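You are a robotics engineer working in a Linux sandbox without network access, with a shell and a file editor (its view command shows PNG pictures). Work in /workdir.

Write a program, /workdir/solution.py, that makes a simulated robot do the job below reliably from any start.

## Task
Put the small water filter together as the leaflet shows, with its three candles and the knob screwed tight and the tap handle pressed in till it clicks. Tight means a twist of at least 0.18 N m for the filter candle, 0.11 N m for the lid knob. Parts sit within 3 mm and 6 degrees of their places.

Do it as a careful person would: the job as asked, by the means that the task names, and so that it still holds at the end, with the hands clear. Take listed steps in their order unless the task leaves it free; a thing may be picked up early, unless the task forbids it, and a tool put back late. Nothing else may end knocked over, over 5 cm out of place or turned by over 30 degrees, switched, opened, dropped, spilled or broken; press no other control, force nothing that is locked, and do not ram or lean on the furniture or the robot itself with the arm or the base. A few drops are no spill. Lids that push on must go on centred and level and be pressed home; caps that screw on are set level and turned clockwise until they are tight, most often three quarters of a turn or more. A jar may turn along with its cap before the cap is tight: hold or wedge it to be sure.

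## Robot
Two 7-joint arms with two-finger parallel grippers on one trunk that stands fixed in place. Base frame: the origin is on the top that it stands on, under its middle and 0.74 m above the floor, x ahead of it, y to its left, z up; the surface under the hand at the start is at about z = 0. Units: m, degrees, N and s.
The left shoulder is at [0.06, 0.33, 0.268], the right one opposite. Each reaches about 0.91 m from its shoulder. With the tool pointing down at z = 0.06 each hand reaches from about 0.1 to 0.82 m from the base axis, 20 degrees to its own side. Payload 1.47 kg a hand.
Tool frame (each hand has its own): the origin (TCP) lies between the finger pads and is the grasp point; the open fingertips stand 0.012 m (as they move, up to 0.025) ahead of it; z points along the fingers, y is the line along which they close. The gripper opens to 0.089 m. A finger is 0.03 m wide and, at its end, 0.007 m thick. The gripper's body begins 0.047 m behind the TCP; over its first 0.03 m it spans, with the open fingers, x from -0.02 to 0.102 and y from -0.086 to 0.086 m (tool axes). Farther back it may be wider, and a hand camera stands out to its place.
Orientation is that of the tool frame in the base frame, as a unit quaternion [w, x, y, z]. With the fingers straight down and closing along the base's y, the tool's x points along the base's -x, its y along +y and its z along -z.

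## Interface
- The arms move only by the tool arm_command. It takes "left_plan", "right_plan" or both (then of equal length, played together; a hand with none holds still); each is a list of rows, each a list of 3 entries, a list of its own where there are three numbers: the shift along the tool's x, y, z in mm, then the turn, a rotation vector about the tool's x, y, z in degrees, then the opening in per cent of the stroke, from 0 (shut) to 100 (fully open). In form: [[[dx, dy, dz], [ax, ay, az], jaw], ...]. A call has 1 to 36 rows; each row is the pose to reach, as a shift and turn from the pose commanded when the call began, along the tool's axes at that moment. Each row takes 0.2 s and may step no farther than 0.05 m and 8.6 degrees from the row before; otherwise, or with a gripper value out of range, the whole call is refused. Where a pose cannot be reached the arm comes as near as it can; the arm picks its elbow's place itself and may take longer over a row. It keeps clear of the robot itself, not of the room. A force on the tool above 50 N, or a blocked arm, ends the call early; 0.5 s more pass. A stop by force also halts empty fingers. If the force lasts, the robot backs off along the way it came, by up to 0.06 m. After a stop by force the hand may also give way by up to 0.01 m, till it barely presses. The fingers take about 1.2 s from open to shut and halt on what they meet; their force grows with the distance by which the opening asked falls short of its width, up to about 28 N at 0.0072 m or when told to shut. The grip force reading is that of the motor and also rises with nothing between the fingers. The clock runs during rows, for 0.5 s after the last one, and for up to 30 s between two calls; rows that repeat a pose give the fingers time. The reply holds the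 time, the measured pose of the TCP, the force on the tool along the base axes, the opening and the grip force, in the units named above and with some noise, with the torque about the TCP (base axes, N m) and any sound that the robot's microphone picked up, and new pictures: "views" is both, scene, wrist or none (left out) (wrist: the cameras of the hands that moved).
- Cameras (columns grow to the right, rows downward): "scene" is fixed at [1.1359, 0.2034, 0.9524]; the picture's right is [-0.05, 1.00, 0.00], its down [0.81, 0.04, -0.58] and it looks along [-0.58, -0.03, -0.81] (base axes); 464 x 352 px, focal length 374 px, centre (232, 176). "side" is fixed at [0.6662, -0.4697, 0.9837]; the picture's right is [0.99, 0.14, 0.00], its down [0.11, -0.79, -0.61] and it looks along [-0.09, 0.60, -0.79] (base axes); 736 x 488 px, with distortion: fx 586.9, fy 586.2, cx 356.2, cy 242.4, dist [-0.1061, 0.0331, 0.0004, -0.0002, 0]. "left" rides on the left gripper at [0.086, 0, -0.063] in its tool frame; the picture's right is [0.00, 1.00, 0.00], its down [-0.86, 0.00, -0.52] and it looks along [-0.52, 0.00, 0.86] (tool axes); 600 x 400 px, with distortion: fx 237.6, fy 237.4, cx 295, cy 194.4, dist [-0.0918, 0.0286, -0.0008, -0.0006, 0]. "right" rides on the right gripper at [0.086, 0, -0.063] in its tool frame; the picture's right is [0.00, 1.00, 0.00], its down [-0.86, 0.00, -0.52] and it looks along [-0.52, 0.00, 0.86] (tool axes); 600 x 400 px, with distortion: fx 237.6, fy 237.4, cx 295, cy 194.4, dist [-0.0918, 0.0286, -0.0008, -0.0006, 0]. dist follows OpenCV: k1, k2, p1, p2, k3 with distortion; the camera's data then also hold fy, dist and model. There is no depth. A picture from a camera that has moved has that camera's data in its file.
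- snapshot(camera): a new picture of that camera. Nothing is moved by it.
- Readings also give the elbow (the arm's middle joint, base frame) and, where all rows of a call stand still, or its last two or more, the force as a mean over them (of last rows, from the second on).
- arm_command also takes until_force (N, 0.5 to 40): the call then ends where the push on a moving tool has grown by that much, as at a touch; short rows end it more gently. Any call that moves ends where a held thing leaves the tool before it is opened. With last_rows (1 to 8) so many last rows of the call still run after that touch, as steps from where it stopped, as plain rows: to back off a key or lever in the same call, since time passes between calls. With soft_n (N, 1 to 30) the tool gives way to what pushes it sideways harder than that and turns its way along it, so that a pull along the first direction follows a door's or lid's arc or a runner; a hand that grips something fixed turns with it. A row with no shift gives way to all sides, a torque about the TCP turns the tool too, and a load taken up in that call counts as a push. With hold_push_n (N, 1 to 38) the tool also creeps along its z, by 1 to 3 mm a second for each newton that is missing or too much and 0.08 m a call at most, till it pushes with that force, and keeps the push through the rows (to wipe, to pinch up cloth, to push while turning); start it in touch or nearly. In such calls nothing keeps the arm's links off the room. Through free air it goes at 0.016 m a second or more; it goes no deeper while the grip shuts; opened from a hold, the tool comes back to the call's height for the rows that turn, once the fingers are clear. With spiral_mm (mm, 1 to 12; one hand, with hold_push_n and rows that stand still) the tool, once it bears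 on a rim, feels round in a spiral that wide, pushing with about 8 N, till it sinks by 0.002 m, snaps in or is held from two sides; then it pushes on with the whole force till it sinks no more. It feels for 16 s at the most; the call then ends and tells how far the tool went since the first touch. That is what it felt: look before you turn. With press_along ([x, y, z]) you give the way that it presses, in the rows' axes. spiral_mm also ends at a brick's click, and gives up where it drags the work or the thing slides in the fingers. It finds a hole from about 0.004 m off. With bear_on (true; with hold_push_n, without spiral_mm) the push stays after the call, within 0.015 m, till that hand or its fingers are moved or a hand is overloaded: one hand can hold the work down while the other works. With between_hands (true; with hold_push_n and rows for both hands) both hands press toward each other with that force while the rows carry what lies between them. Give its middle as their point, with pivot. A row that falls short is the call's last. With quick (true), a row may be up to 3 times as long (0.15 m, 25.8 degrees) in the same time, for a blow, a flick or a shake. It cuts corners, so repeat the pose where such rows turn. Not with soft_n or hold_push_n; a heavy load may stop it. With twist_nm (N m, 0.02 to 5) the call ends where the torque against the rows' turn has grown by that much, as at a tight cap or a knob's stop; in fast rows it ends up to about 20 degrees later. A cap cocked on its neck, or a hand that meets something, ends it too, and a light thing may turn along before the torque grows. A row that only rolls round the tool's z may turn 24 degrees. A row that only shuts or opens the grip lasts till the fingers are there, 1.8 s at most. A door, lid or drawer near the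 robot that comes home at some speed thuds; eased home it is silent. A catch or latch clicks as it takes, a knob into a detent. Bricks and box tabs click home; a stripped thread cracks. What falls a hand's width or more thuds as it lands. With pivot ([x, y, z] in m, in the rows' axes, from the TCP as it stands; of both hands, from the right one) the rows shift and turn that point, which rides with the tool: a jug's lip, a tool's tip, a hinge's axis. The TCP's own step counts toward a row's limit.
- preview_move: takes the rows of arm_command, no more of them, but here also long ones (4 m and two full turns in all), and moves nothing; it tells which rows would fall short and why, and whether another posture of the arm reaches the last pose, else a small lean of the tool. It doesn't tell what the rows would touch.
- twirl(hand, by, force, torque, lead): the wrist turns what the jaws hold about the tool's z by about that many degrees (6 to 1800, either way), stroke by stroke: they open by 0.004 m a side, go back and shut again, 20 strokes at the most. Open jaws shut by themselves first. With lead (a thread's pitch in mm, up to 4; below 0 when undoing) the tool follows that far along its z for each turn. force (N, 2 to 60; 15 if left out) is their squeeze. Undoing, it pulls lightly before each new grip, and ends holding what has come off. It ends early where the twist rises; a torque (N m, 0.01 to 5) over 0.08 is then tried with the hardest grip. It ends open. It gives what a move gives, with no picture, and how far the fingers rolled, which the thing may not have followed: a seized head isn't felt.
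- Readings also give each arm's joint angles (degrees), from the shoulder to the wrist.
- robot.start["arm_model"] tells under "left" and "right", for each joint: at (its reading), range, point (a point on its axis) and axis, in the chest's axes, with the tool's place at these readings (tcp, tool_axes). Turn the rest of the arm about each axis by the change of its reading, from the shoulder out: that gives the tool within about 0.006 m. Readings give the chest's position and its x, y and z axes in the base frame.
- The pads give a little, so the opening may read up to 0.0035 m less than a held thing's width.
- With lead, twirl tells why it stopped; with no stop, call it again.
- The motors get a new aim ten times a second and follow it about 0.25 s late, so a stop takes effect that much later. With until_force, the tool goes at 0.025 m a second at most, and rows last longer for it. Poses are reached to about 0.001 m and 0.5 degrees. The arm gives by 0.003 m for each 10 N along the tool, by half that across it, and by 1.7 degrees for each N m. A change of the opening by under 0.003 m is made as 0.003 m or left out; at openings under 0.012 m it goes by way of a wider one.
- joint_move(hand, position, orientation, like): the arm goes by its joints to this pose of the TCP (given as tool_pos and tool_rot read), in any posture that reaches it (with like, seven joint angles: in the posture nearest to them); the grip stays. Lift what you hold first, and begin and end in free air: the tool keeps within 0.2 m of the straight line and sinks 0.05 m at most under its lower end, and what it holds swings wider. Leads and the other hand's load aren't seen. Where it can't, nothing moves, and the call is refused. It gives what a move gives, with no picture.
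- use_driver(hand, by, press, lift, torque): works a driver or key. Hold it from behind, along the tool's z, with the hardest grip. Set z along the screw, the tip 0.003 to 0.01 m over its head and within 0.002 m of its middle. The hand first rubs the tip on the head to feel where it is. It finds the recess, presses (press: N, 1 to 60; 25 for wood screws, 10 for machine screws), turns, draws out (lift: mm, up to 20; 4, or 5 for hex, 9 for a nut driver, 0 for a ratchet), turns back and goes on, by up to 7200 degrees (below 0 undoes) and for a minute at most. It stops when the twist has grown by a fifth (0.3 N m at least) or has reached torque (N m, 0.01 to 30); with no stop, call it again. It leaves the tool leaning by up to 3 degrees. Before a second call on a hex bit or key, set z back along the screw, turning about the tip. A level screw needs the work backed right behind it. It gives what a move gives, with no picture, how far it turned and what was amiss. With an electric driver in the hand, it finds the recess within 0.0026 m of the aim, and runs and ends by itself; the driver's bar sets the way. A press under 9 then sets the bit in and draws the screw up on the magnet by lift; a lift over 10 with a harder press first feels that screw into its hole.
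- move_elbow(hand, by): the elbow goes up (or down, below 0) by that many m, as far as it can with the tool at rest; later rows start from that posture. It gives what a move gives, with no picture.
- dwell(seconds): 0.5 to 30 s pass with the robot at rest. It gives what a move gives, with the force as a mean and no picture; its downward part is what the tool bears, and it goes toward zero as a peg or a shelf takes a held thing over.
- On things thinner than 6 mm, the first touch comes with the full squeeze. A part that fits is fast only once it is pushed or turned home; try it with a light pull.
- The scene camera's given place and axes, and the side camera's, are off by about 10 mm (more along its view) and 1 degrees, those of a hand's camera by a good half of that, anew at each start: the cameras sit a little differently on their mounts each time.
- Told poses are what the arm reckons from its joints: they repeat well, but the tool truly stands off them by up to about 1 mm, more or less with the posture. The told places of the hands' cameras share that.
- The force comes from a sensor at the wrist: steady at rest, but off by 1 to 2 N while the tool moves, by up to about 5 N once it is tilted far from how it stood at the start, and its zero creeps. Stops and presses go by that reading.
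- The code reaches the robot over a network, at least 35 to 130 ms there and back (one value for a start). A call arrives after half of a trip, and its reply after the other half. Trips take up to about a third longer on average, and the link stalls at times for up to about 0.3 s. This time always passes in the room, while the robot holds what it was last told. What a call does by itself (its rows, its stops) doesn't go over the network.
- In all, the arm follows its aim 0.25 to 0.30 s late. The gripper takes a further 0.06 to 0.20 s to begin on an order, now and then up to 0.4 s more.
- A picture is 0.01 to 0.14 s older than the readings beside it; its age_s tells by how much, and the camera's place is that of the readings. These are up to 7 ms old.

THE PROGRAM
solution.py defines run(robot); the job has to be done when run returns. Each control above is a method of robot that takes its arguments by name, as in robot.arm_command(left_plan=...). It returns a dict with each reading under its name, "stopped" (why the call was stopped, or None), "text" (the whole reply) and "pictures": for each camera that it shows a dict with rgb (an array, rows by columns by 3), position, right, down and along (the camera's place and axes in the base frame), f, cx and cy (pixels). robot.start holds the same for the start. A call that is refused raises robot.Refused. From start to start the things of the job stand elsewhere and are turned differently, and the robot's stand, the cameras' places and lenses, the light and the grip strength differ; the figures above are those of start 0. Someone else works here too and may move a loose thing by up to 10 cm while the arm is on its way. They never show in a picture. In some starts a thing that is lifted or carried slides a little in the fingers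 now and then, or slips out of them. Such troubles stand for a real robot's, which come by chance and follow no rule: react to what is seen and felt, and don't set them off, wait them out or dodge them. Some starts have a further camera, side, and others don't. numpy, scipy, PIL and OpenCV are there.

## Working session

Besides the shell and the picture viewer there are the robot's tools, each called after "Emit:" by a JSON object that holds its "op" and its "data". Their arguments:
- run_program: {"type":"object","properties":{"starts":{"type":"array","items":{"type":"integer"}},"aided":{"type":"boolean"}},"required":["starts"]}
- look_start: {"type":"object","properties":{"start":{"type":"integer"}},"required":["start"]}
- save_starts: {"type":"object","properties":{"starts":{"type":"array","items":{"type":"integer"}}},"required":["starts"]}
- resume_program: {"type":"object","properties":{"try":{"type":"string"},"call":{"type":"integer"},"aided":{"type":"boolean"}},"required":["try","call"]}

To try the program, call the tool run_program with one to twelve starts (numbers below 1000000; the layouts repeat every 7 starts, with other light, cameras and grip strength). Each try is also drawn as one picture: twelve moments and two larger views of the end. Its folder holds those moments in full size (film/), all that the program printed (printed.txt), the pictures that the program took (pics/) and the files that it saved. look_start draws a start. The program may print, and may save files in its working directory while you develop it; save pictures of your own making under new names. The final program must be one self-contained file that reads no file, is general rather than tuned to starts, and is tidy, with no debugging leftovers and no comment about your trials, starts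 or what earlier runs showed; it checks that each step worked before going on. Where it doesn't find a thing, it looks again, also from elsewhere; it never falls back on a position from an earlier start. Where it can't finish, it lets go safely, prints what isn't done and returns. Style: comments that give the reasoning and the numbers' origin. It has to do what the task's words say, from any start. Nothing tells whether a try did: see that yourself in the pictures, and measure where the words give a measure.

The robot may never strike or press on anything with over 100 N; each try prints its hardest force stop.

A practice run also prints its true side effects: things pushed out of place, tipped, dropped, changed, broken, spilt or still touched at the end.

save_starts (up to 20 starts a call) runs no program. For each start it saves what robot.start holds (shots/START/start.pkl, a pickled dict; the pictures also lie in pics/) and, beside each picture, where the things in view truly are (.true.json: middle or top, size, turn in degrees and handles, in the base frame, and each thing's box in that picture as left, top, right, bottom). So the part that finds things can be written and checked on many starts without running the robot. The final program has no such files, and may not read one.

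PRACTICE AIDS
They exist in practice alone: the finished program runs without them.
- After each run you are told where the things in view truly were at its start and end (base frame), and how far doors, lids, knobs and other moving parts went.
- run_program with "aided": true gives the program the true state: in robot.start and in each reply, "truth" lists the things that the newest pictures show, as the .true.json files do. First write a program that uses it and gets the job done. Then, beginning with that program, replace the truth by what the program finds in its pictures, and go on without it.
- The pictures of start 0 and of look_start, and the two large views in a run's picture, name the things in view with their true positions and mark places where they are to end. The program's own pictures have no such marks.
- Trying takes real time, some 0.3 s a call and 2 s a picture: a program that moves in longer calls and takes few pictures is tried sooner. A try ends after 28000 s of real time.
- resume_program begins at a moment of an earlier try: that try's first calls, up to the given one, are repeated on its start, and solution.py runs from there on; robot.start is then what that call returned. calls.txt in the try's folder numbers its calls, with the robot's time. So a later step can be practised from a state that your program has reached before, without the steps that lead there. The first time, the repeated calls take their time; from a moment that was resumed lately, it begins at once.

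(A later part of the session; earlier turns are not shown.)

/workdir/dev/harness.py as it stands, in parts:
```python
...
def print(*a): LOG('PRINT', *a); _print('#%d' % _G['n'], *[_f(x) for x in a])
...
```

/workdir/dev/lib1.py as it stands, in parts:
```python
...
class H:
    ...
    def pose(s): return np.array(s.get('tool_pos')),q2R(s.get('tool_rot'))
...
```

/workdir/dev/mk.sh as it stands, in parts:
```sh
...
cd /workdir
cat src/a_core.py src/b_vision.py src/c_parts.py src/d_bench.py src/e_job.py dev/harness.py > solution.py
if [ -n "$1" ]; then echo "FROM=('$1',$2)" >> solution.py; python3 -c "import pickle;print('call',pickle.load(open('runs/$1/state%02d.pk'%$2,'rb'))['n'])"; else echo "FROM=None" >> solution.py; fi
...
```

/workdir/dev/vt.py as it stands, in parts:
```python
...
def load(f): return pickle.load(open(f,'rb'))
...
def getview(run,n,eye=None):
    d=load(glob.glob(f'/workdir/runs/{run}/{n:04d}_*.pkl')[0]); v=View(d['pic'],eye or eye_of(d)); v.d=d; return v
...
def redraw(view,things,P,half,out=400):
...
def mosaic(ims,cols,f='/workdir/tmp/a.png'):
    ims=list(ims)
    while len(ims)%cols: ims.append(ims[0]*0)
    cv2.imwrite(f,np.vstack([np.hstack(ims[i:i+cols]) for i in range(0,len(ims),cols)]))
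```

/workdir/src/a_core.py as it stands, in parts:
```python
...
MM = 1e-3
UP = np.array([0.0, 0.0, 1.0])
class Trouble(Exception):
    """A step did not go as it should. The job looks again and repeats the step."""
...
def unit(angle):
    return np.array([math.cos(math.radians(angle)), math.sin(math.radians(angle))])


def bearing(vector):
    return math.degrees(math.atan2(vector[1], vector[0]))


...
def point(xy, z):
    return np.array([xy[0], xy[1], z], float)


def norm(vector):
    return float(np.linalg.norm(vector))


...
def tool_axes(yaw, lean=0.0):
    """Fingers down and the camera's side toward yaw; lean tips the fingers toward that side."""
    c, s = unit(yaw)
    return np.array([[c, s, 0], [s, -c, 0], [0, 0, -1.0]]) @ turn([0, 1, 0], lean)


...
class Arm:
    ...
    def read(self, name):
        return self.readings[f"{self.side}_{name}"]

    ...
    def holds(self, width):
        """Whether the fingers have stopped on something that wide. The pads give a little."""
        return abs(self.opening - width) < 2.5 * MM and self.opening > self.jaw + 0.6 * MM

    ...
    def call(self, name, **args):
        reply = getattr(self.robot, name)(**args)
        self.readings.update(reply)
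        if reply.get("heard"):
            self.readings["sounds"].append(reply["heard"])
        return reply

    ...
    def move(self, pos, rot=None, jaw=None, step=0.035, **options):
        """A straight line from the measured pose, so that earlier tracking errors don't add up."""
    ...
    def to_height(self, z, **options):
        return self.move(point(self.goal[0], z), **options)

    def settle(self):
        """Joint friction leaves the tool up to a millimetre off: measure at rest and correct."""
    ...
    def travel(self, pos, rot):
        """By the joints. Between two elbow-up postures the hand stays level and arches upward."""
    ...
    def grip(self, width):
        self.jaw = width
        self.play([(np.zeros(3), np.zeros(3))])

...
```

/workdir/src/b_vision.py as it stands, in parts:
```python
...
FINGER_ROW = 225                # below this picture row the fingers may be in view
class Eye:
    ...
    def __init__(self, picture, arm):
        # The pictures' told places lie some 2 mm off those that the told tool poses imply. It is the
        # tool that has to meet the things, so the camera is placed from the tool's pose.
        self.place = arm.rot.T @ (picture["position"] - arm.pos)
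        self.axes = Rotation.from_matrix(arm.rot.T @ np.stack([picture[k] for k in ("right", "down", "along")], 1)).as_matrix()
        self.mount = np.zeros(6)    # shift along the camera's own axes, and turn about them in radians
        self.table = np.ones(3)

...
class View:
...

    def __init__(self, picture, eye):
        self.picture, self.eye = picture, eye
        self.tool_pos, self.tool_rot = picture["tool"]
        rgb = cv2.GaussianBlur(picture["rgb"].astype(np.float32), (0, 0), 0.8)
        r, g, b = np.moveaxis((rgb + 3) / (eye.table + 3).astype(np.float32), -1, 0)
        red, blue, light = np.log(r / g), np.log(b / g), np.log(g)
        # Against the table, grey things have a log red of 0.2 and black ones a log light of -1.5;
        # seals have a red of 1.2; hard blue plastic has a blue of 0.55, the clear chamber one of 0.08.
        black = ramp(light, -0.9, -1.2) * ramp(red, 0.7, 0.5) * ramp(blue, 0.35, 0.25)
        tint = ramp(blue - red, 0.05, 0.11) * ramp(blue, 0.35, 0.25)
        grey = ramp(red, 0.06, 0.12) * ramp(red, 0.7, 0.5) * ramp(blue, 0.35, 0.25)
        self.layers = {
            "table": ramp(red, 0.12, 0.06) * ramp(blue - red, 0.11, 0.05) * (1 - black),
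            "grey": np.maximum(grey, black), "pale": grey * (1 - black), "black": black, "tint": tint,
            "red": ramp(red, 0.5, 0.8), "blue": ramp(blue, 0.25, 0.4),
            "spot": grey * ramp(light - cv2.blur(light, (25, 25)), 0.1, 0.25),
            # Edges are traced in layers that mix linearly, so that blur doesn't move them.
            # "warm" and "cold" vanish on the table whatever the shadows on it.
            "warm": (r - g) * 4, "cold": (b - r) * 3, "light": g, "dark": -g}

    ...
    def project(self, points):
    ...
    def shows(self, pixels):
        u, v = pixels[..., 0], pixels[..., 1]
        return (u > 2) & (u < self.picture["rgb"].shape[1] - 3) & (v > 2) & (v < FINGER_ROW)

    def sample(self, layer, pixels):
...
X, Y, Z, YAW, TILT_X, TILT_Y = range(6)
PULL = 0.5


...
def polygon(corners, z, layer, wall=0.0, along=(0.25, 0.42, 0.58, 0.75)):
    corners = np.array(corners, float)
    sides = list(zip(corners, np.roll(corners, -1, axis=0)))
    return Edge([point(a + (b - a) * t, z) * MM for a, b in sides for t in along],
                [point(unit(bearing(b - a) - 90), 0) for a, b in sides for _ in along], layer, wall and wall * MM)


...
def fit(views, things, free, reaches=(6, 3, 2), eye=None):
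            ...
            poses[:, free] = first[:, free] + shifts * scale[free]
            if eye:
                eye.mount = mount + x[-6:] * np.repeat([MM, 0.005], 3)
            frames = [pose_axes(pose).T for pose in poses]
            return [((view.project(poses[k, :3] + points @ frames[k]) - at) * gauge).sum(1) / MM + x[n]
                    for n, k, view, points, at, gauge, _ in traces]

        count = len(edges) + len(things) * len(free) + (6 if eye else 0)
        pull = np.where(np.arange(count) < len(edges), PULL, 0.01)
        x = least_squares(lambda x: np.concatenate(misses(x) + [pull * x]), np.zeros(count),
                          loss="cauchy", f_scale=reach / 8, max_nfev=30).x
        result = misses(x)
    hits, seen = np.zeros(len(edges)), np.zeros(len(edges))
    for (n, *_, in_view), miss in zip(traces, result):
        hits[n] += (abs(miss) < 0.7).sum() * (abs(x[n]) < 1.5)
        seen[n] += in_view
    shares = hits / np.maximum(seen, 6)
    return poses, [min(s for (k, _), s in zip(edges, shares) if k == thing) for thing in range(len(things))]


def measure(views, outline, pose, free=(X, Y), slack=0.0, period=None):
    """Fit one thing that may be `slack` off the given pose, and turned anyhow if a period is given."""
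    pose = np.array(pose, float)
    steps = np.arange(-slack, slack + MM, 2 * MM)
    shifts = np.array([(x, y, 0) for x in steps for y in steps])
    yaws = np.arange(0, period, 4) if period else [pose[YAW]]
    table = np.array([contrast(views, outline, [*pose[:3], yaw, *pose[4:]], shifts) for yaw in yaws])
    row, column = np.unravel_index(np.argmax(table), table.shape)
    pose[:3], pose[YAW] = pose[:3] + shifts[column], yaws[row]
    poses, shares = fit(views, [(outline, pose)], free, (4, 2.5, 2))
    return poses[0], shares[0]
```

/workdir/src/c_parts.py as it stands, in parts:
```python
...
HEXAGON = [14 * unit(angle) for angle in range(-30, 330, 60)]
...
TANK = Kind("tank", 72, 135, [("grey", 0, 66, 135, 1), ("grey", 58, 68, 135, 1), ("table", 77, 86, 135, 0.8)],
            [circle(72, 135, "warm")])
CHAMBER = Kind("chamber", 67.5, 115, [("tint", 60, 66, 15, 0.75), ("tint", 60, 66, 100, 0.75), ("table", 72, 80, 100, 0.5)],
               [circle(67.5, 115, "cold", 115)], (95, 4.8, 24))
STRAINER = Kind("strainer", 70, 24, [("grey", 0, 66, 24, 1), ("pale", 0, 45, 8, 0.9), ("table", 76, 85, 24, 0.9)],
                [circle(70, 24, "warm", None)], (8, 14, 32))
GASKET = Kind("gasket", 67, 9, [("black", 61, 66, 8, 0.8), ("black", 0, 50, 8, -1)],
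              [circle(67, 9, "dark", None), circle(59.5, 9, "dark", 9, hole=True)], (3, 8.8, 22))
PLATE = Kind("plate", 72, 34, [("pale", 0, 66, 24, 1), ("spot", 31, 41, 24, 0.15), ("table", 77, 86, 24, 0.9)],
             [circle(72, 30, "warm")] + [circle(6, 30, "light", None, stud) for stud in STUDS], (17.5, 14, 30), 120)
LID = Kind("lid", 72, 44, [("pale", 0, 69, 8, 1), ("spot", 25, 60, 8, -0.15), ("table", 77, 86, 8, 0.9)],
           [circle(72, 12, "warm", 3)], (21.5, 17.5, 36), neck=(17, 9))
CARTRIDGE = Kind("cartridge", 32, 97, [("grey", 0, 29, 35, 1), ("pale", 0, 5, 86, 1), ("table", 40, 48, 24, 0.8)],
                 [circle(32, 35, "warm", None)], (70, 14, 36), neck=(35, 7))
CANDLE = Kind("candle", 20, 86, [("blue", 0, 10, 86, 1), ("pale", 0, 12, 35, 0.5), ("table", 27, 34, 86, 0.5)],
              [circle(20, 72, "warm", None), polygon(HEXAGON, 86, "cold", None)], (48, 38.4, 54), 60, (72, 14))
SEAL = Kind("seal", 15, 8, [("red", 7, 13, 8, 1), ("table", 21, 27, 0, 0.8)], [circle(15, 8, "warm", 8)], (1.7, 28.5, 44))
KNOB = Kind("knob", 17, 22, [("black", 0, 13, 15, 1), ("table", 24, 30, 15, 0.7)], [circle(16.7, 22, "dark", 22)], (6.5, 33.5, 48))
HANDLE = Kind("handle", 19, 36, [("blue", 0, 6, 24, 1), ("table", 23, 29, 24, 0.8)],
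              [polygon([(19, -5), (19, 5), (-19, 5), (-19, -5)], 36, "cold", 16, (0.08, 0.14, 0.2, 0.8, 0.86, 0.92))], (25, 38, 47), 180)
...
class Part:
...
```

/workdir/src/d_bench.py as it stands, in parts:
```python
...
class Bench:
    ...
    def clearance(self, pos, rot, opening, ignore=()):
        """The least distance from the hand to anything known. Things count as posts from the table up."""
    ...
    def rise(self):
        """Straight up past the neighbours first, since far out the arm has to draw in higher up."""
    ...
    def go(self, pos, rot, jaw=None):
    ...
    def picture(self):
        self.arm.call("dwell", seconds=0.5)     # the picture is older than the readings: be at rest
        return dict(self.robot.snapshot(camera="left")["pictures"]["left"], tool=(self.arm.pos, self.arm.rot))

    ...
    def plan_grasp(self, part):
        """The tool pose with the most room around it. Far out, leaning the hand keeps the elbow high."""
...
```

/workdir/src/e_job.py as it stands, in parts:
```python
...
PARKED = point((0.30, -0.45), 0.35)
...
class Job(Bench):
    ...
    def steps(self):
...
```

```bash
cd /workdir; python3 - <<'E'
def sub(f,a,b,n=1):
    s=open(f).read(); assert s.count(a)>=1,(f,a); open(f,'w').write(s.replace(a,b) if n==0 else s.replace(a,b,n))
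f='src/b_vision.py'
sub(f,'\nPULL = 0.5','')
sub(f,'PULL, 0.01','2.0, 0.01')
sub(f,'(abs(x[n]) < 1.5)','(abs(x[n]) < 2.2)')
sub(f,'''    def __init__(self, picture, eye):
        self.picture, self.eye = picture, eye
''','''    def __init__(self, picture, eye, gap=0.0):
        """gap: the width of the strip between the fingers that is to be used too."""
        self.picture, self.eye, self.gap = picture, eye, gap
''')
sub(f,'''        return (u > 2) & (u < self.picture["rgb"].shape[1] - 3) & (v > 2) & (v < FINGER_ROW)
''','''        rows, columns = self.picture["rgb"].shape[:2]
        clear = v < FINGER_ROW
        if self.gap:
            tips = self.project(self.tool_pos + np.array([(0, side * self.gap / 2, 0.025) for side in (-1, 1)]) @ self.tool_rot.T)
            clear = clear | (u > tips[0, 0]) & (u < tips[1, 0])
        return clear & (u > 2) & (u < columns - 3) & (v > 2) & (v < rows - 3)
''')
sub(f,'''    steps = np.arange(-slack, slack + MM, 2 * MM)
    shifts = np.array([(x, y, 0) for x in steps for y in steps])
''','''    steps = [np.arange(-far, far + MM, 2 * MM) if axis in free else [0] for axis, far in ((X, slack), (Y, slack), (Z, 2 * slack))]
    shifts = np.array([(x, y, z) for x in steps[X] for y in steps[Y] for z in steps[Z]])
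''')
sub(f,'"""Fit one thing that may be `slack` off the given pose, and turned anyhow if a period is given."""','"""Fit one thing that may be `slack` off the given pose (twice that in height), and turned anyhow if a period is given."""')
E
cat > dev/v11.py <<'E'
exec(open('/workdir/dev/vt.py').read())
import re
K={k.name:k for k in (HANDLE,CARTRIDGE,PLATE,SEAL,CANDLE,GASKET,CHAMBER,STRAINER,LID,KNOB)}
want=sys.argv[1].split(',')
for kn in want:
  for run in sorted(os.listdir('runs')):
    if run[:3] not in ('027','028'): continue
    L={int(m[1]):m for m in (re.match(r'#(\d+) t\d+ +TRUTH (held|over) (\w+) off \[(.*?)\] tool \[(.*?)\]',l) for l in open(f'runs/{run}/log.txt')) if m}
    for n,m in L.items():
        if m[3]!=kn: continue
        v=getview(run,n); name,foot,axes=v.d['held']; k=K[name]; v.gap=k.width
        if m[2]=='held': corr=np.zeros(3)
        R=v.tool_rot; p=np.array([*(v.tool_pos+R@(foot+corr)),bearing((R@axes)[:,0]),0,0]); tr=np.array(m[5].split(),float)
        if m[2]=='held':
            q,s=measure([v],k.outline,p,(X,Y),6*MM); d=R.T@(q-p)[:3]; corr=d*[1,0,1]*(s>.5)
            print(run[2:],'%-8s'%name,'held %5.1f %5.1f s%.2f true %5.1f %5.1f'%(*d[:2]*1000,s,*tr[:2]),end=' | ')
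        else:
            q,s=measure([v],k.outline,p,(Z,),5*MM); print('over %5.1f s%.2f true %5.1f'%((p-q)[2]*1000,s,tr[2]))
E
python3 dev/v11.py handle,cartridge,plate,seal,candle,gasket,chamber,strainer,lid,knob
```

```text
7_start3 handle   held  -0.7  -3.8 s0.44 true  -0.1   0.2 | over   1.2 s1.00 true  -0.1
7_start4 handle   held   0.4  -2.9 s1.00 true   0.8   0.4 | over   0.4 s1.00 true  -0.3
7_start5 handle   held   0.9  -0.2 s0.92 true   0.1  -0.3 | over   0.3 s1.00 true  -0.0
8_start1 handle   held  -2.4 -96.0 s0.00 true  -0.9  -0.7 | over   1.8 s0.25 true   0.4
8_start6 handle   held  -1.6  -4.4 s0.54 true   0.3   0.1 | over   5.3 s1.00 true   2.8
8_start7 handle   held   0.8  -1.1 s1.00 true   0.2   0.2 | over   4.1 s1.00 true   3.9
8_start7 handle   held  -0.7   2.0 s0.55 true   0.8  -0.1 | over   2.3 s1.00 true   0.5
7_start3 cartridge held   6.6   0.6 s0.30 true  -0.4  -0.9 | over   1.5 s0.60 true  -0.1
7_start4 cartridge held   0.8   0.4 s0.90 true   0.1   0.5 | over   2.2 s0.55 true   0.3
7_start5 cartridge held   8.1   0.0 s0.33 true  -0.1  -0.5 | over   2.2 s0.71 true  -0.1
8_start1 cartridge held   2.8   0.1 s0.88 true   0.0  -0.8 | over   0.3 s0.75 true  -0.4
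8_start6 cartridge held   0.3   0.8 s0.86 true  -0.4   0.1 | over   2.9 s0.22 true   0.2
8_start7 cartridge held   0.9   0.5 s0.73 true  -0.3  -0.3 | 8_start7 cartridge held   0.7   0.1 s0.80 true   0.2  -0.6 | over   0.6 s0.70 true   0.3
7_start3 plate    held   0.2   0.1 s0.00 true  -0.5  -0.0 | over   0.2 s0.00 true  -0.2
7_start4 plate    held  -0.4   0.3 s0.00 true   0.8   0.2 | over   0.1 s0.00 true   0.2
7_start5 plate    held  -0.1   0.1 s0.00 true  -1.0   0.8 | over  -0.2 s0.00 true  -0.1
8_start1 plate    held   0.1   0.5 s0.00 true  -0.3  -0.1 | over   0.7 s0.00 true  -0.3
8_start6 plate    held  -0.1   0.6 s0.00 true  -0.6   0.7 | over  -1.5 s0.00 true  -0.1
8_start7 plate    held   0.2   0.3 s0.00 true  -0.2  -0.7 | over   2.2 s0.00 true   2.4
7_start3 seal     held   0.6   0.0 s1.00 true   0.0   0.1 | over  -0.1 s0.62 true   0.5
7_start3 seal     held   0.5   0.1 s1.00 true  -0.5  -0.7 | over   0.0 s0.86 true   0.2
7_start3 seal     held   0.6  -0.1 s1.00 true   0.2  -0.1 | over   0.0 s0.86 true  -0.0
7_start4 seal     held   0.4   0.3 s1.00 true   0.8  -0.6 | over  -0.2 s0.88 true   0.0
7_start4 seal     held   0.8   0.3 s1.00 true   1.0   0.9 | over   0.1 s1.00 true  -0.1
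7_start4 seal     held   0.5   0.2 s1.00 true   0.5   0.0 | over   0.0 s1.00 true  -0.2
7_start5 seal     held   1.5  -0.1 s1.00 true   0.2   0.1 | over   0.0 s1.00 true  -0.3
7_start5 seal     held   1.2   0.0 s1.00 true  -0.3  -0.2 | over   0.1 s0.83 true  -0.6
7_start5 seal     held   0.4  -0.0 s1.00 true  -0.4   0.2 | over   0.1 s1.00 true  -0.6
8_start1 seal     held   0.4   0.6 s1.00 true  -0.8   0.3 | over   0.0 s1.00 true  -0.4
8_start1 seal     held   0.9   0.6 s1.00 true   0.3  -0.2 | over   0.3 s0.86 true   0.1
8_start1 seal     held   0.7   0.4 s1.00 true  -0.5  -0.2 | over   0.1 s0.83 true  -0.2
8_start6 seal     held   0.6   0.5 s1.00 true  -0.1  -0.1 | over   0.1 s1.00 true   0.1
8_start6 seal     held   0.6   0.7 s1.00 true  -0.5   0.1 | over   0.1 s0.83 true   0.4
8_start6 seal     held   0.7   0.5 s1.00 true  -0.2   0.5 | over   0.1 s0.83 true  -0.6
8_start7 seal     held   0.6   0.5 s1.00 true  -0.2  -0.3 | over   0.2 s1.00 true  -0.3
8_start7 seal     held   0.6   0.3 s1.00 true   0.4  -0.5 | over  -0.1 s0.71 true  -0.2
8_start7 seal     held   0.9   0.3 s1.00 true   0.2  -0.4 | over   0.0 s0.83 true   0.4
7_start3 candle   held   2.3  -0.1 s0.00 true  -0.3  -0.3 | over   1.2 s0.00 true  -0.2
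7_start3 candle   held   1.4  -0.1 s0.00 true  -0.5  -1.0 | over   0.8 s0.00 true  -0.3
7_start3 candle   held   2.2  -0.0 s0.00 true   0.3  -0.2 | over  -6.9 s0.00 true   0.4
7_start5 candle   held   2.2  -0.3 s0.00 true   0.3  -0.5 | over   1.4 s0.00 true   0.1
7_start5 candle   held   1.7   0.7 s0.00 true  -0.8   0.1 | over  10.8 s0.00 true  -0.2
7_start5 candle   held   1.3  -0.1 s0.00 true  -0.2  -0.6 | over   1.6 s0.00 true  -0.6
8_start1 candle   held   2.1   0.6 s0.00 true  -0.3   0.2 | over   1.6 s0.00 true  -0.7
8_start1 candle   held   1.7   0.5 s0.00 true  -0.3  -0.4 | over   0.7 s0.00 true  -0.7
8_start1 candle   held   0.9   0.4 s0.00 true  -0.6   0.2 | over   0.7 s0.00 true  -0.6
8_start6 candle   held   2.4   0.5 s0.00 true  -0.8   0.1 | over   1.4 s0.00 true   0.3
8_start6 candle   held   0.6   0.9 s0.00 true  -0.4   0.3 | over   0.7 s0.00 true   0.1
8_start6 candle   held   1.1   0.9 s0.00 true  -0.2   0.0 | over   0.8 s0.00 true  -0.1
8_start7 candle   held   3.5   0.6 s0.00 true   1.6  -0.2 | over   1.8 s0.00 true  -0.0
8_start7 candle   held   1.9   0.4 s0.00 true   0.4   0.1 | over   1.2 s0.00 true   0.5
8_start7 candle   held   1.8   0.4 s0.00 true   0.1  -0.1 | over   1.0 s0.00 true   0.1
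8_start1 gasket   held   1.1  -0.6 s0.88 true   0.1   0.1 | over   0.3 s1.00 true  -0.1
8_start6 gasket   held  -0.3  -0.3 s0.88 true  -0.6   0.6 | over   3.8 s0.90 true   3.5
8_start7 gasket   held   0.7  -1.2 s0.90 true   0.1  -0.8 | over   0.4 s1.00 true  -0.3
8_start1 chamber  held  -1.1   0.7 s0.65 true  -0.4   0.2 | over  12.6 s0.65 true   0.5
8_start6 chamber  held  -1.0  -0.2 s0.58 true  -0.8  -0.1 | over  -1.6 s0.60 true   0.8
8_start7 chamber  held  -0.7   1.0 s0.75 true  -1.0   0.3 | over  17.2 s0.48 true   2.4
8_start1 strainer held  -0.4   0.6 s0.88 true  -0.4   0.1 | over   1.9 s0.78 true   0.7
8_start7 strainer held   0.4   0.3 s1.00 true  -0.3   0.1 | over   0.6 s0.93 true   0.1
8_start1 lid      held   0.8   0.4 s1.00 true  -1.0   0.2 | over   0.2 s1.00 true   0.2
8_start7 lid      held   0.5   0.2 s1.00 true   0.2  -0.6 | over   0.2 s1.00 true   0.1
8_start1 knob     held   2.6  -0.2 s0.62 true  -0.7  -0.5 | over   0.7 s0.50 true   0.4
8_start7 knob     held   1.7  -2.5 s0.40 true   0.3  -0.2 | over   2.6 s0.44 true  -0.2
```

```bash
cd /workdir; cat > dev/v12.py <<'E'
exec(open('/workdir/dev/vt.py').read())
import re
HEAD=polygon(HEXAGON,86,'cold',14); ims=[]
for run in sorted(os.listdir('runs')):
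    if run[:3] not in ('027','028'): continue
    L={int(m[1]):m for m in (re.match(r'#(\d+) t\d+ +TRUTH (held|over) (\w+) off \[(.*?)\] tool \[(.*?)\]',l) for l in open(f'runs/{run}/log.txt')) if m}
    for n,m in L.items():
        if m[3]!='candle': continue
        v=getview(run,n); name,foot,axes=v.d['held']; v.gap=.044
        R=v.tool_rot; p=np.array([*(v.tool_pos+R@foot),bearing((R@axes)[:,0]),0,0]); tr=np.array(m[5].split(),float)
        out=[]
        for dz in (0,.006):
            q,s=measure([v],[HEAD],p+[0,0,dz,0,0,0],(Z,),5*MM); out.append('%5.1f s%.2f'%((p-q)[2]*1000,s))
        print(run[2:],m[2],*out,'true x %5.1f z %5.1f'%(tr[0],tr[2]),end=' | ' if m[2]=='held' else '\n')
        if len(ims)<6 and m[2]=='over': ims.append(redraw(v,[([HEAD],q)],p[:3]+[0,0,.075],60,300))
mosaic(ims,6)
E
python3 dev/v12.py
```

```text
7_start3 held   1.0 s1.00   1.0 s1.00 true x  -0.3 z  -0.0 | 7_start3 over   0.9 s1.00   0.9 s1.00 true x   0.0 z  -0.2
7_start3 held   0.5 s1.00   0.5 s1.00 true x  -0.5 z   0.0 | 7_start3 over   0.6 s1.00   0.6 s1.00 true x  -0.5 z  -0.3
7_start3 held   1.0 s1.00   1.0 s1.00 true x   0.3 z  -0.0 | 7_start3 over   0.7 s0.52   0.7 s0.52 true x  -0.2 z   0.4
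7_start5 held   1.1 s0.92   1.1 s0.92 true x   0.3 z  -0.0 | 7_start5 over   1.2 s0.88   1.2 s0.88 true x  -0.8 z   0.1
7_start5 held   0.5 s1.00   0.5 s1.00 true x  -0.8 z   0.0 | 7_start5 over   0.4 s0.83   0.4 s0.83 true x  -1.1 z  -0.2
7_start5 held   0.7 s1.00   0.7 s1.00 true x  -0.2 z  -0.0 | 7_start5 over   1.2 s0.87   1.2 s0.87 true x   0.2 z  -0.6
8_start1 held   0.9 s0.70   0.9 s0.70 true x  -0.3 z  -0.0 | 8_start1 over   0.9 s0.75   0.9 s0.75 true x  -0.3 z  -0.7
8_start1 held   0.5 s0.57   0.5 s0.57 true x  -0.3 z   0.0 | 8_start1 over   0.3 s0.57   0.3 s0.57 true x  -0.5 z  -0.7
8_start1 held   0.4 s0.95   0.4 s0.95 true x  -0.6 z  -0.1 | 8_start1 over   0.4 s0.86   0.4 s0.86 true x  -0.9 z  -0.6
8_start6 held   1.0 s0.96   1.0 s0.96 true x  -0.8 z  -0.0 | 8_start6 over   1.1 s1.00   1.1 s1.00 true x  -0.8 z   0.3
8_start6 held   0.5 s0.50   0.5 s0.50 true x  -0.4 z   0.0 | 8_start6 over   0.4 s0.79   0.4 s0.79 true x  -1.3 z   0.1
8_start6 held   0.7 s0.50   0.7 s0.50 true x  -0.2 z   0.0 | 8_start6 over   0.8 s0.46   0.8 s0.46 true x  -0.0 z  -0.1
8_start7 held   1.8 s0.92   1.8 s0.92 true x   1.6 z  -0.0 | 8_start7 over   1.6 s0.96   1.6 s0.96 true x   1.4 z  -0.0
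8_start7 held   0.8 s1.00   0.8 s1.00 true x   0.4 z   0.0 | 8_start7 over   0.9 s1.00   0.9 s1.00 true x   0.3 z   0.5
8_start7 held   0.7 s1.00   0.7 s1.00 true x   0.1 z  -0.0 | 8_start7 over   1.0 s0.90   1.0 s0.90 true x  -0.2 z   0.1
```

View /workdir/tmp/a.png

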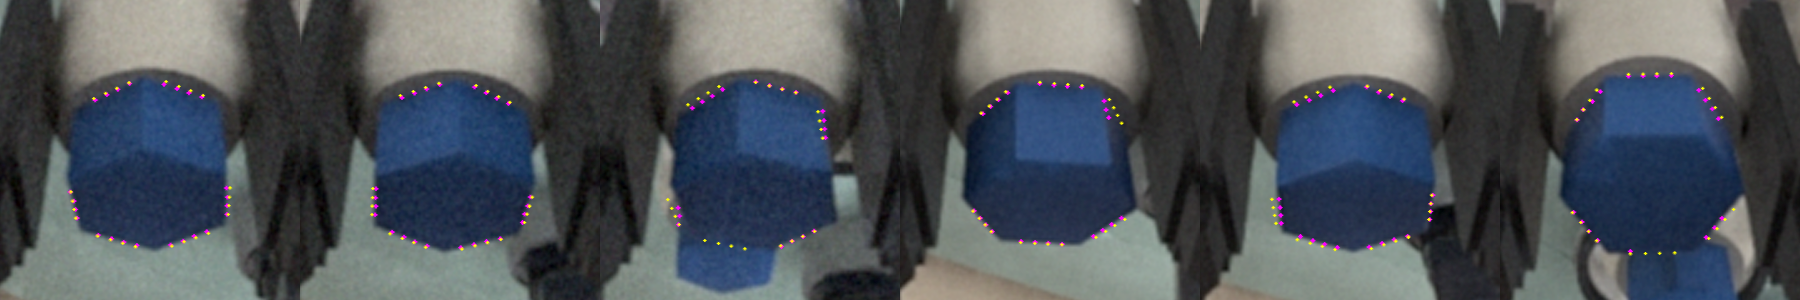

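```bash
cd /workdir
cat > dev/drop.py <<'E'

import traceback
np.set_printoptions(precision=1, suppress=True, linewidth=220)
def LOG(*a): pass
def SNAP(*a): pass
NAMES={'tap handle':HANDLE,'filter candle':CANDLE,'lid knob':KNOB,'mineral cartridge':CARTRIDGE,'upper chamber':CHAMBER,'candle plate':PLATE,'small filter lid':LID,'candle seal':SEAL,'strainer':STRAINER}
def run(robot):
    job=Job(robot); arm=job.arm; log=open('log.txt','w')
    job.helper.to_height(0.38); job.helper.travel(PARKED,tool_axes(-30)); arm.to_height(0.36)
    def truth():
        arm.travel(point((.3,.42),.40),tool_axes(30))
        return robot.snapshot(camera='scene')['truth']
    def world():
        T=truth(); job.loose=[]; tipped=[]
        for t in T:
            if t['name'] in NAMES:
                if t['tilt']>8: tipped.append(t)
                p=Part(NAMES[t['name']],[*t['centre'][:2],0,t['yaw']-30*(t['name']=='candle plate'),0,0]); p.tilt=t['tilt']; job.loose.append(p)
            if t['name']=='small filter tank':
                job.tank=Part(TANK,[*(np.array(t['centre'][:2])-.029*unit(t['yaw']-90)),0,t['yaw']-90,0,0]); job.built=[job.tank]
            if 'leaflet' in t['name']: job.leaflet=(np.array(t['centre'][:2])-.0965*unit(t['yaw']+90),t['yaw']+90)
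        return T
    world(); n=0
    for k in [CANDLE,HANDLE,KNOB,CANDLE,CANDLE,HANDLE,CHAMBER,CANDLE,KNOB,CANDLE,HANDLE,CANDLE,CARTRIDGE,CANDLE,KNOB,CANDLE]:
        c=[p for p in job.loose if p.kind is k and p.tilt<8]
        if not c: continue
        n+=1; part=c[n%len(c)]
        try:
            pos,rot=job.plan_grasp(part)
            if job.clearance(pos,rot,k.opening,[part])<0.002: continue
            job.go(point(pos,part.top+.04),rot,k.opening); arm.settle()
            if arm.move(pos,until_force=4): raise Trouble('met')
            arm.grip(0)
            if not arm.holds(k.width): raise Trouble('nohold')
            job.held=part; job.held_foot=arm.rot.T@(part.pose[:3]-arm.pos); t0=arm.readings['time_s']
            job.rise(); job.go(point(job.tank.xy,.36),tool_axes(-30)); job.go(pos+.02*UP,rot); arm.move(pos-.004*UP,until_force=3)
            log.write(f'{n} {k.name} ok slide {(arm.pos[2]-pos[2])*1000:.1f}\n'); job.held=None; arm.grip(k.opening); job.rise()
        except Trouble as e:
            z=arm.pos[2]-pos[2]; d=norm(arm.pos[:2]-pos[:2]); job.held=None; arm.goal=(arm.pos,arm.rot); arm.call('dwell',seconds=3); arm.grip(.06); job.rise(); old=part.xy; T=world()
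            t=min((t for t in T if NAMES.get(t['name']) is k),key=lambda t:norm(t['centre'][:2]-old))
            s=f'{n} {k.name} {str(e)[-30:]} up {z*1000:.0f} away {d*1000:.0f} -> moved {(t["centre"][:2]-old)*1000} z {t["centre"][2]} tilt {t["tilt"]} {job.sounds}'; job.sounds.clear()
            print(s); log.write(s+'\n')
        log.flush()
E
cat src/a_core.py src/b_vision.py src/c_parts.py src/d_bench.py src/e_job.py dev/drop.py > solution.py; python3 -c "
import pickle
s=pickle.load(open('/workdir/runs/028_start7/state01.pk','rb')); print(s['leaflet'])"; python3 -c "
import json;print([t for t in json.load(open('/workdir/shots/7/pics/000_scene.true.json'))][-1:])" 2>&1 | cut -c1-400
```

```text
[array([0.47744255, 0.46773894]), 144]
['things']
```

Emit:
{"op": "run_program", "data": {"starts": [0,2,7,10], "aided": true}}

```text
start 0: the program ran to its end; ended at 409 s after 227 calls; force stops 0; side effects: none; picture: runs/029_start0/film.png
truly, at the start (base frame, m): small filter tank middle [0.443, 0.085, 0.068], turned 53.0 degrees; mineral cartridge middle [0.588, 0.43, 0.049], turned 140.0 degrees; candle plate middle [0.619, 0.286, 0.017], turned 135.0 degrees; candle seal middle [0.594, -0.023, 0.004], turned 19.0 degrees; candle seal middle [0.598, 0.112, 0.004], turned -60.0 degrees; candle seal middle [0.654, 0.0, 0.004], turned 139.0 degrees; large gasket middle [0.177, 0.011, 0.029], turned -53.0 degrees; upper chamber middle [0.35, -0.079, 0.058], turned -53.0 degrees; strainer middle [0.177, 0.011, 0.012], turned -53.0 degrees; small filter lid middle [0.756, 0.162, 0.022], turned -137.0 degrees; tap handle middle [0.514, 0.242, 0.018], turned -60.0 degrees; filter candle middle [0.633, 0.504, 0.043], turned 162.0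 degrees; filter candle middle [0.686, 0.452, 0.043], turned 159.0 degrees; filter candle middle [0.45, 0.276, 0.043], turned -55.0 degrees; lid knob middle [0.562, 0.202, 0.011], turned -45.0 degrees; water filter leaflet middle [0.4, 0.522, 0.133], turned 55.0 degrees
truly, at the end (base frame, m): small filter tank middle [0.443, 0.085, 0.068], turned 53.0 degrees; mineral cartridge middle [0.588, 0.43, 0.049], turned 139.0 degrees; candle plate middle [0.619, 0.286, 0.017], turned 135.0 degrees; candle seal middle [0.594, -0.023, 0.004], turned 19.0 degrees; candle seal middle [0.598, 0.112, 0.004], turned -60.0 degrees; candle seal middle [0.654, 0.0, 0.004], turned 139.0 degrees; large gasket middle [0.177, 0.011, 0.029], turned -53.0 degrees; upper chamber middle [0.35, -0.08, 0.058], turned -53.0 degrees; strainer middle [0.177, 0.011, 0.012], turned -53.0 degrees; small filter lid middle [0.756, 0.162, 0.022], turned -137.0 degrees; tap handle middle [0.515, 0.241, 0.018], turned -60.0 degrees; filter candle middle [0.661, 0.561, 0.02], turned 151.0 degrees; filter candle middle [0.755, 0.421, 0.02], turned -79.0 degrees; filter candle middle [0.451, 0.275, 0.043], turned -60.0 degrees; lid knob middle [0.562, 0.202, 0.011], turned -44.0 degrees; water filter leaflet middle [0.4, 0.522, 0.133], turned 55.0 degrees
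4 candle d pose is now the measured one up 108 away 1 -> moved [-53.  52.] z 0.043 tilt 0 []
10 candle d pose is now the measured one up 136 away 1 -> moved [28. 57.] z 0.02 tilt 90 []

start 2: the program ran to its end; ended at 339 s after 187 calls; force stops 0; side effects: none; picture: runs/029_start2/film.png
truly, at the start (base frame, m): small filter tank middle [0.418, 0.039, 0.068], turned 50.0 degrees; mineral cartridge middle [0.671, 0.512, 0.049], turned 157.0 degrees; candle plate middle [0.619, 0.286, 0.017], turned 135.0 degrees; candle seal middle [0.667, 0.045, 0.004], turned 41.0 degrees; candle seal middle [0.602, -0.013, 0.004], turned -25.0 degrees; candle seal middle [0.612, 0.095, 0.004], turned 125.0 degrees; large gasket middle [0.163, 0.091, 0.029], turned -18.0 degrees; upper chamber middle [0.274, -0.117, 0.058], turned -38.0 degrees; strainer middle [0.163, 0.091, 0.012], turned -18.0 degrees; small filter lid middle [0.748, 0.156, 0.022], turned -136.0 degrees; tap handle middle [0.492, 0.141, 0.018], turned -34.0 degrees; filter candle middle [0.756, 0.392, 0.043], turned 128.0 degrees; filter candle middle [0.606, 0.437, 0.043], turned 122.0 degrees; filter candle middle [0.466, 0.204, 0.043], turned -74.0 degrees; lid knob middle [0.562, 0.202, 0.011], turned -45.0 degrees; water filter leaflet middle [0.383, 0.479, 0.133], turned 51.0 degrees
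truly, at the end (base frame, m): small filter tank middle [0.418, 0.039, 0.068], turned 50.0 degrees; mineral cartridge middle [0.67, 0.514, 0.049], turned 157.0 degrees; candle plate middle [0.619, 0.286, 0.017], turned 135.0 degrees; candle seal middle [0.667, 0.045, 0.004], turned 41.0 degrees; candle seal middle [0.602, -0.013, 0.004], turned -25.0 degrees; candle seal middle [0.612, 0.095, 0.004], turned 125.0 degrees; large gasket middle [0.163, 0.091, 0.029], turned -18.0 degrees; upper chamber middle [0.275, -0.116, 0.058], turned -38.0 degrees; strainer middle [0.163, 0.091, 0.012], turned -18.0 degrees; small filter lid middle [0.748, 0.156, 0.022], turned -136.0 degrees; tap handle middle [0.492, 0.141, 0.018], turned -34.0 degrees; filter candle middle [0.757, 0.393, 0.043], turned 128.0 degrees; filter candle middle [0.606, 0.439, 0.043], turned 122.0 degrees; filter candle middle [0.465, 0.205, 0.043], turned -75.0 degrees; lid knob middle [0.561, 0.203, 0.011], turned -46.0 degrees; water filter leaflet middle [0.383, 0.479, 0.133], turned 51.0 degrees

start 7: the program ran to its end; ended at 416 s after 232 calls; force stops 0; side effects: none; picture: runs/029_start7/film.png
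truly, at the start (base frame, m): small filter tank middle [0.443, 0.085, 0.068], turned 53.0 degrees; mineral cartridge middle [0.588, 0.43, 0.049], turned 140.0 degrees; candle plate middle [0.619, 0.286, 0.017], turned 135.0 degrees; candle seal middle [0.594, -0.023, 0.004], turned 19.0 degrees; candle seal middle [0.598, 0.112, 0.004], turned -60.0 degrees; candle seal middle [0.654, 0.0, 0.004], turned 139.0 degrees; large gasket middle [0.177, 0.011, 0.029], turned -53.0 degrees; upper chamber middle [0.35, -0.079, 0.058], turned -53.0 degrees; strainer middle [0.177, 0.011, 0.012], turned -53.0 degrees; small filter lid middle [0.756, 0.162, 0.022], turned -137.0 degrees; tap handle middle [0.514, 0.242, 0.018], turned -60.0 degrees; filter candle middle [0.633, 0.504, 0.043], turned 162.0 degrees; filter candle middle [0.686, 0.452, 0.043], turned 159.0 degrees; filter candle middle [0.45, 0.276, 0.043], turned -55.0 degrees; lid knob middle [0.562, 0.202, 0.011], turned -45.0 degrees; water filter leaflet middle [0.4, 0.522, 0.133], turned 55.0 degrees
truly, at the end (base frame, m): small filter tank middle [0.443, 0.085, 0.068], turned 53.0 degrees; mineral cartridge middle [0.588, 0.43, 0.049], turned 140.0 degrees; candle plate middle [0.619, 0.286, 0.017], turned 135.0 degrees; candle seal middle [0.594, -0.023, 0.004], turned 19.0 degrees; candle seal middle [0.598, 0.112, 0.004], turned -60.0 degrees; candle seal middle [0.654, 0.0, 0.004], turned 139.0 degrees; large gasket middle [0.163, 0.016, 0.029], turned -56.0 degrees; upper chamber middle [0.174, 0.014, 0.091], turned -131.0 degrees; strainer middle [0.172, 0.01, 0.012], turned -55.0 degrees; small filter lid middle [0.756, 0.162, 0.022], turned -137.0 degrees; tap handle middle [0.515, 0.241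, 0.018], turned -60.0 degrees; filter candle middle [0.634, 0.504, 0.043], turned 157.0 degrees; filter candle middle [0.686, 0.452, 0.043], turned 157.0 degrees; filter candle middle [0.45, 0.276, 0.043], turned -56.0 degrees; lid knob middle [0.561, 0.202, 0.011], turned -54.0 degrees; water filter leaflet middle [0.4, 0.522, 0.133], turned 55.0 degrees
7 chamber d pose is now the measured one up 149 away 1 -> moved [-176.   93.] z 0.091 tilt 101 ['thud']

start 10: the program ran to its end; ended at 399 s after 230 calls; force stops 0; side effects: none; picture: runs/029_start10/film.png
truly, at the start (base frame, m): small filter tank middle [0.457, 0.075, 0.068], turned 57.0 degrees; mineral cartridge middle [0.64, 0.508, 0.049], turned 141.0 degrees; candle plate middle [0.603, 0.306, 0.017], turned 134.0 degrees; candle seal middle [0.637, 0.03, 0.004], turned 25.0 degrees; candle seal middle [0.616, 0.149, 0.004], turned -45.0 degrees; candle seal middle [0.647, 0.111, 0.004], turned 134.0 degrees; large gasket middle [0.221, 0.029, 0.029], turned -25.0 degrees; upper chamber middle [0.386, -0.156, 0.058], turned -55.0 degrees; strainer middle [0.221, 0.029, 0.012], turned -25.0 degrees; small filter lid middle [0.736, 0.191, 0.022], turned -130.0 degrees; tap handle middle [0.561, 0.195, 0.018], turned -59.0 degrees; filter candle middle [0.57, 0.446, 0.043], turned 156.0 degrees; filter candle middle [0.721, 0.36, 0.043], turned 161.0 degrees; filter candle middle [0.431, 0.273, 0.043], turned -35.0 degrees; lid knob middle [0.508, 0.246, 0.011], turned -55.0 degrees; water filter leaflet middle [0.395, 0.513, 0.133], turned 50.0 degrees
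truly, at the end (base frame, m): small filter tank middle [0.457, 0.075, 0.068], turned 57.0 degrees; mineral cartridge middle [0.641, 0.508, 0.049], turned 143.0 degrees; candle plate middle [0.603, 0.306, 0.017], turned 134.0 degrees; candle seal middle [0.637, 0.03, 0.004], turned 25.0 degrees; candle seal middle [0.616, 0.149, 0.004], turned -45.0 degrees; candle seal middle [0.647, 0.111, 0.004], turned 134.0 degrees; large gasket middle [0.221, 0.029, 0.029], turned -25.0 degrees; upper chamber middle [0.386, -0.155, 0.058], turned -55.0 degrees; strainer middle [0.221, 0.029, 0.012], turned -25.0 degrees; small filter lid middle [0.736, 0.191, 0.022], turned -130.0 degrees; tap handle middle [0.56, 0.194, 0.018], turned -59.0 degrees; filter candle middle [0.57, 0.447, 0.043], turned 156.0 degrees; filter candle middle [0.722, 0.429, 0.02], turned -178.0 degrees; filter candle middle [0.43, 0.273, 0.043], turned -35.0 degrees; lid knob middle [0.509, 0.245, 0.011], turned -55.0 degrees; water filter leaflet middle [0.395, 0.513, 0.133], turned 50.0 degrees
4 candle d pose is now the measured one up 110 away 1 -> moved [ 1. 69.] z 0.02 tilt 90 ['thud']
```

```bash
cd /workdir; for s in 0 2 7 10; do echo "-- $s"; cut -c1-150 runs/029_start$s/log.txt | tr '\n' ';' | sed 's/ok slide //g'; echo; done; ls runs/029_start7/film | head -20
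```

```text
-- 0
1 candle 0.3;2 handle -0.3;3 knob 0.1;4 candle d pose is now the measured one up 108 away 1 -> moved [-53.  52.] z 0.043 tilt 0 [];5 candle -0.0;6 handle 0.4;7 chamber 6.7;8 candle -0.2;9 knob -0.7;10 candle d pose is now the measured one up 136 away 1 -> moved [28. 57.] z 0.02 tilt 90 [];11 handle 1.2;12 candle 0.7;13 cartridge -0.3;14 candle -0.0;15 knob -0.2;16 candle 0.7;
-- 2
1 candle -0.0;3 knob -0.2;4 candle 0.1;5 candle 0.4;7 chamber 0.6;8 candle -0.0;9 knob 0.2;10 candle -0.4;12 candle -0.2;13 cartridge 0.2;14 candle 0.3;15 knob 0.3;16 candle 0.6;
-- 7
1 candle 0.8;2 handle -0.5;3 knob 0.2;4 candle 1.0;5 candle -0.5;6 handle -0.1;7 chamber d pose is now the measured one up 149 away 1 -> moved [-176.   93.] z 0.091 tilt 101 ['thud'];8 candle 0.4;9 knob 0.8;10 candle -0.1;11 handle 3.3;12 candle 4.7;13 cartridge -0.2;14 candle -0.2;15 knob 0.4;16 candle 2.7;
-- 10
1 candle -0.2;2 handle 0.7;3 knob 0.4;4 candle d pose is now the measured one up 110 away 1 -> moved [ 1. 69.] z 0.02 tilt 90 ['thud'];5 candle 0.3;6 handle 0.2;7 chamber 5.0;8 candle 0.1;9 knob -0.1;10 candle -0.3;11 handle 2.2;12 candle 0.2;13 cartridge 3.7;14 candle 1.5;15 knob 0.6;16 candle 2.1;
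00_0s.png
01_21s.png
02_45s.png
03_67s.png
04_91s.png
05_116s.png
06_147s.png
07_186s.png
08_222s.png
09_280s.png
10_346s.png
11_416s.png
```

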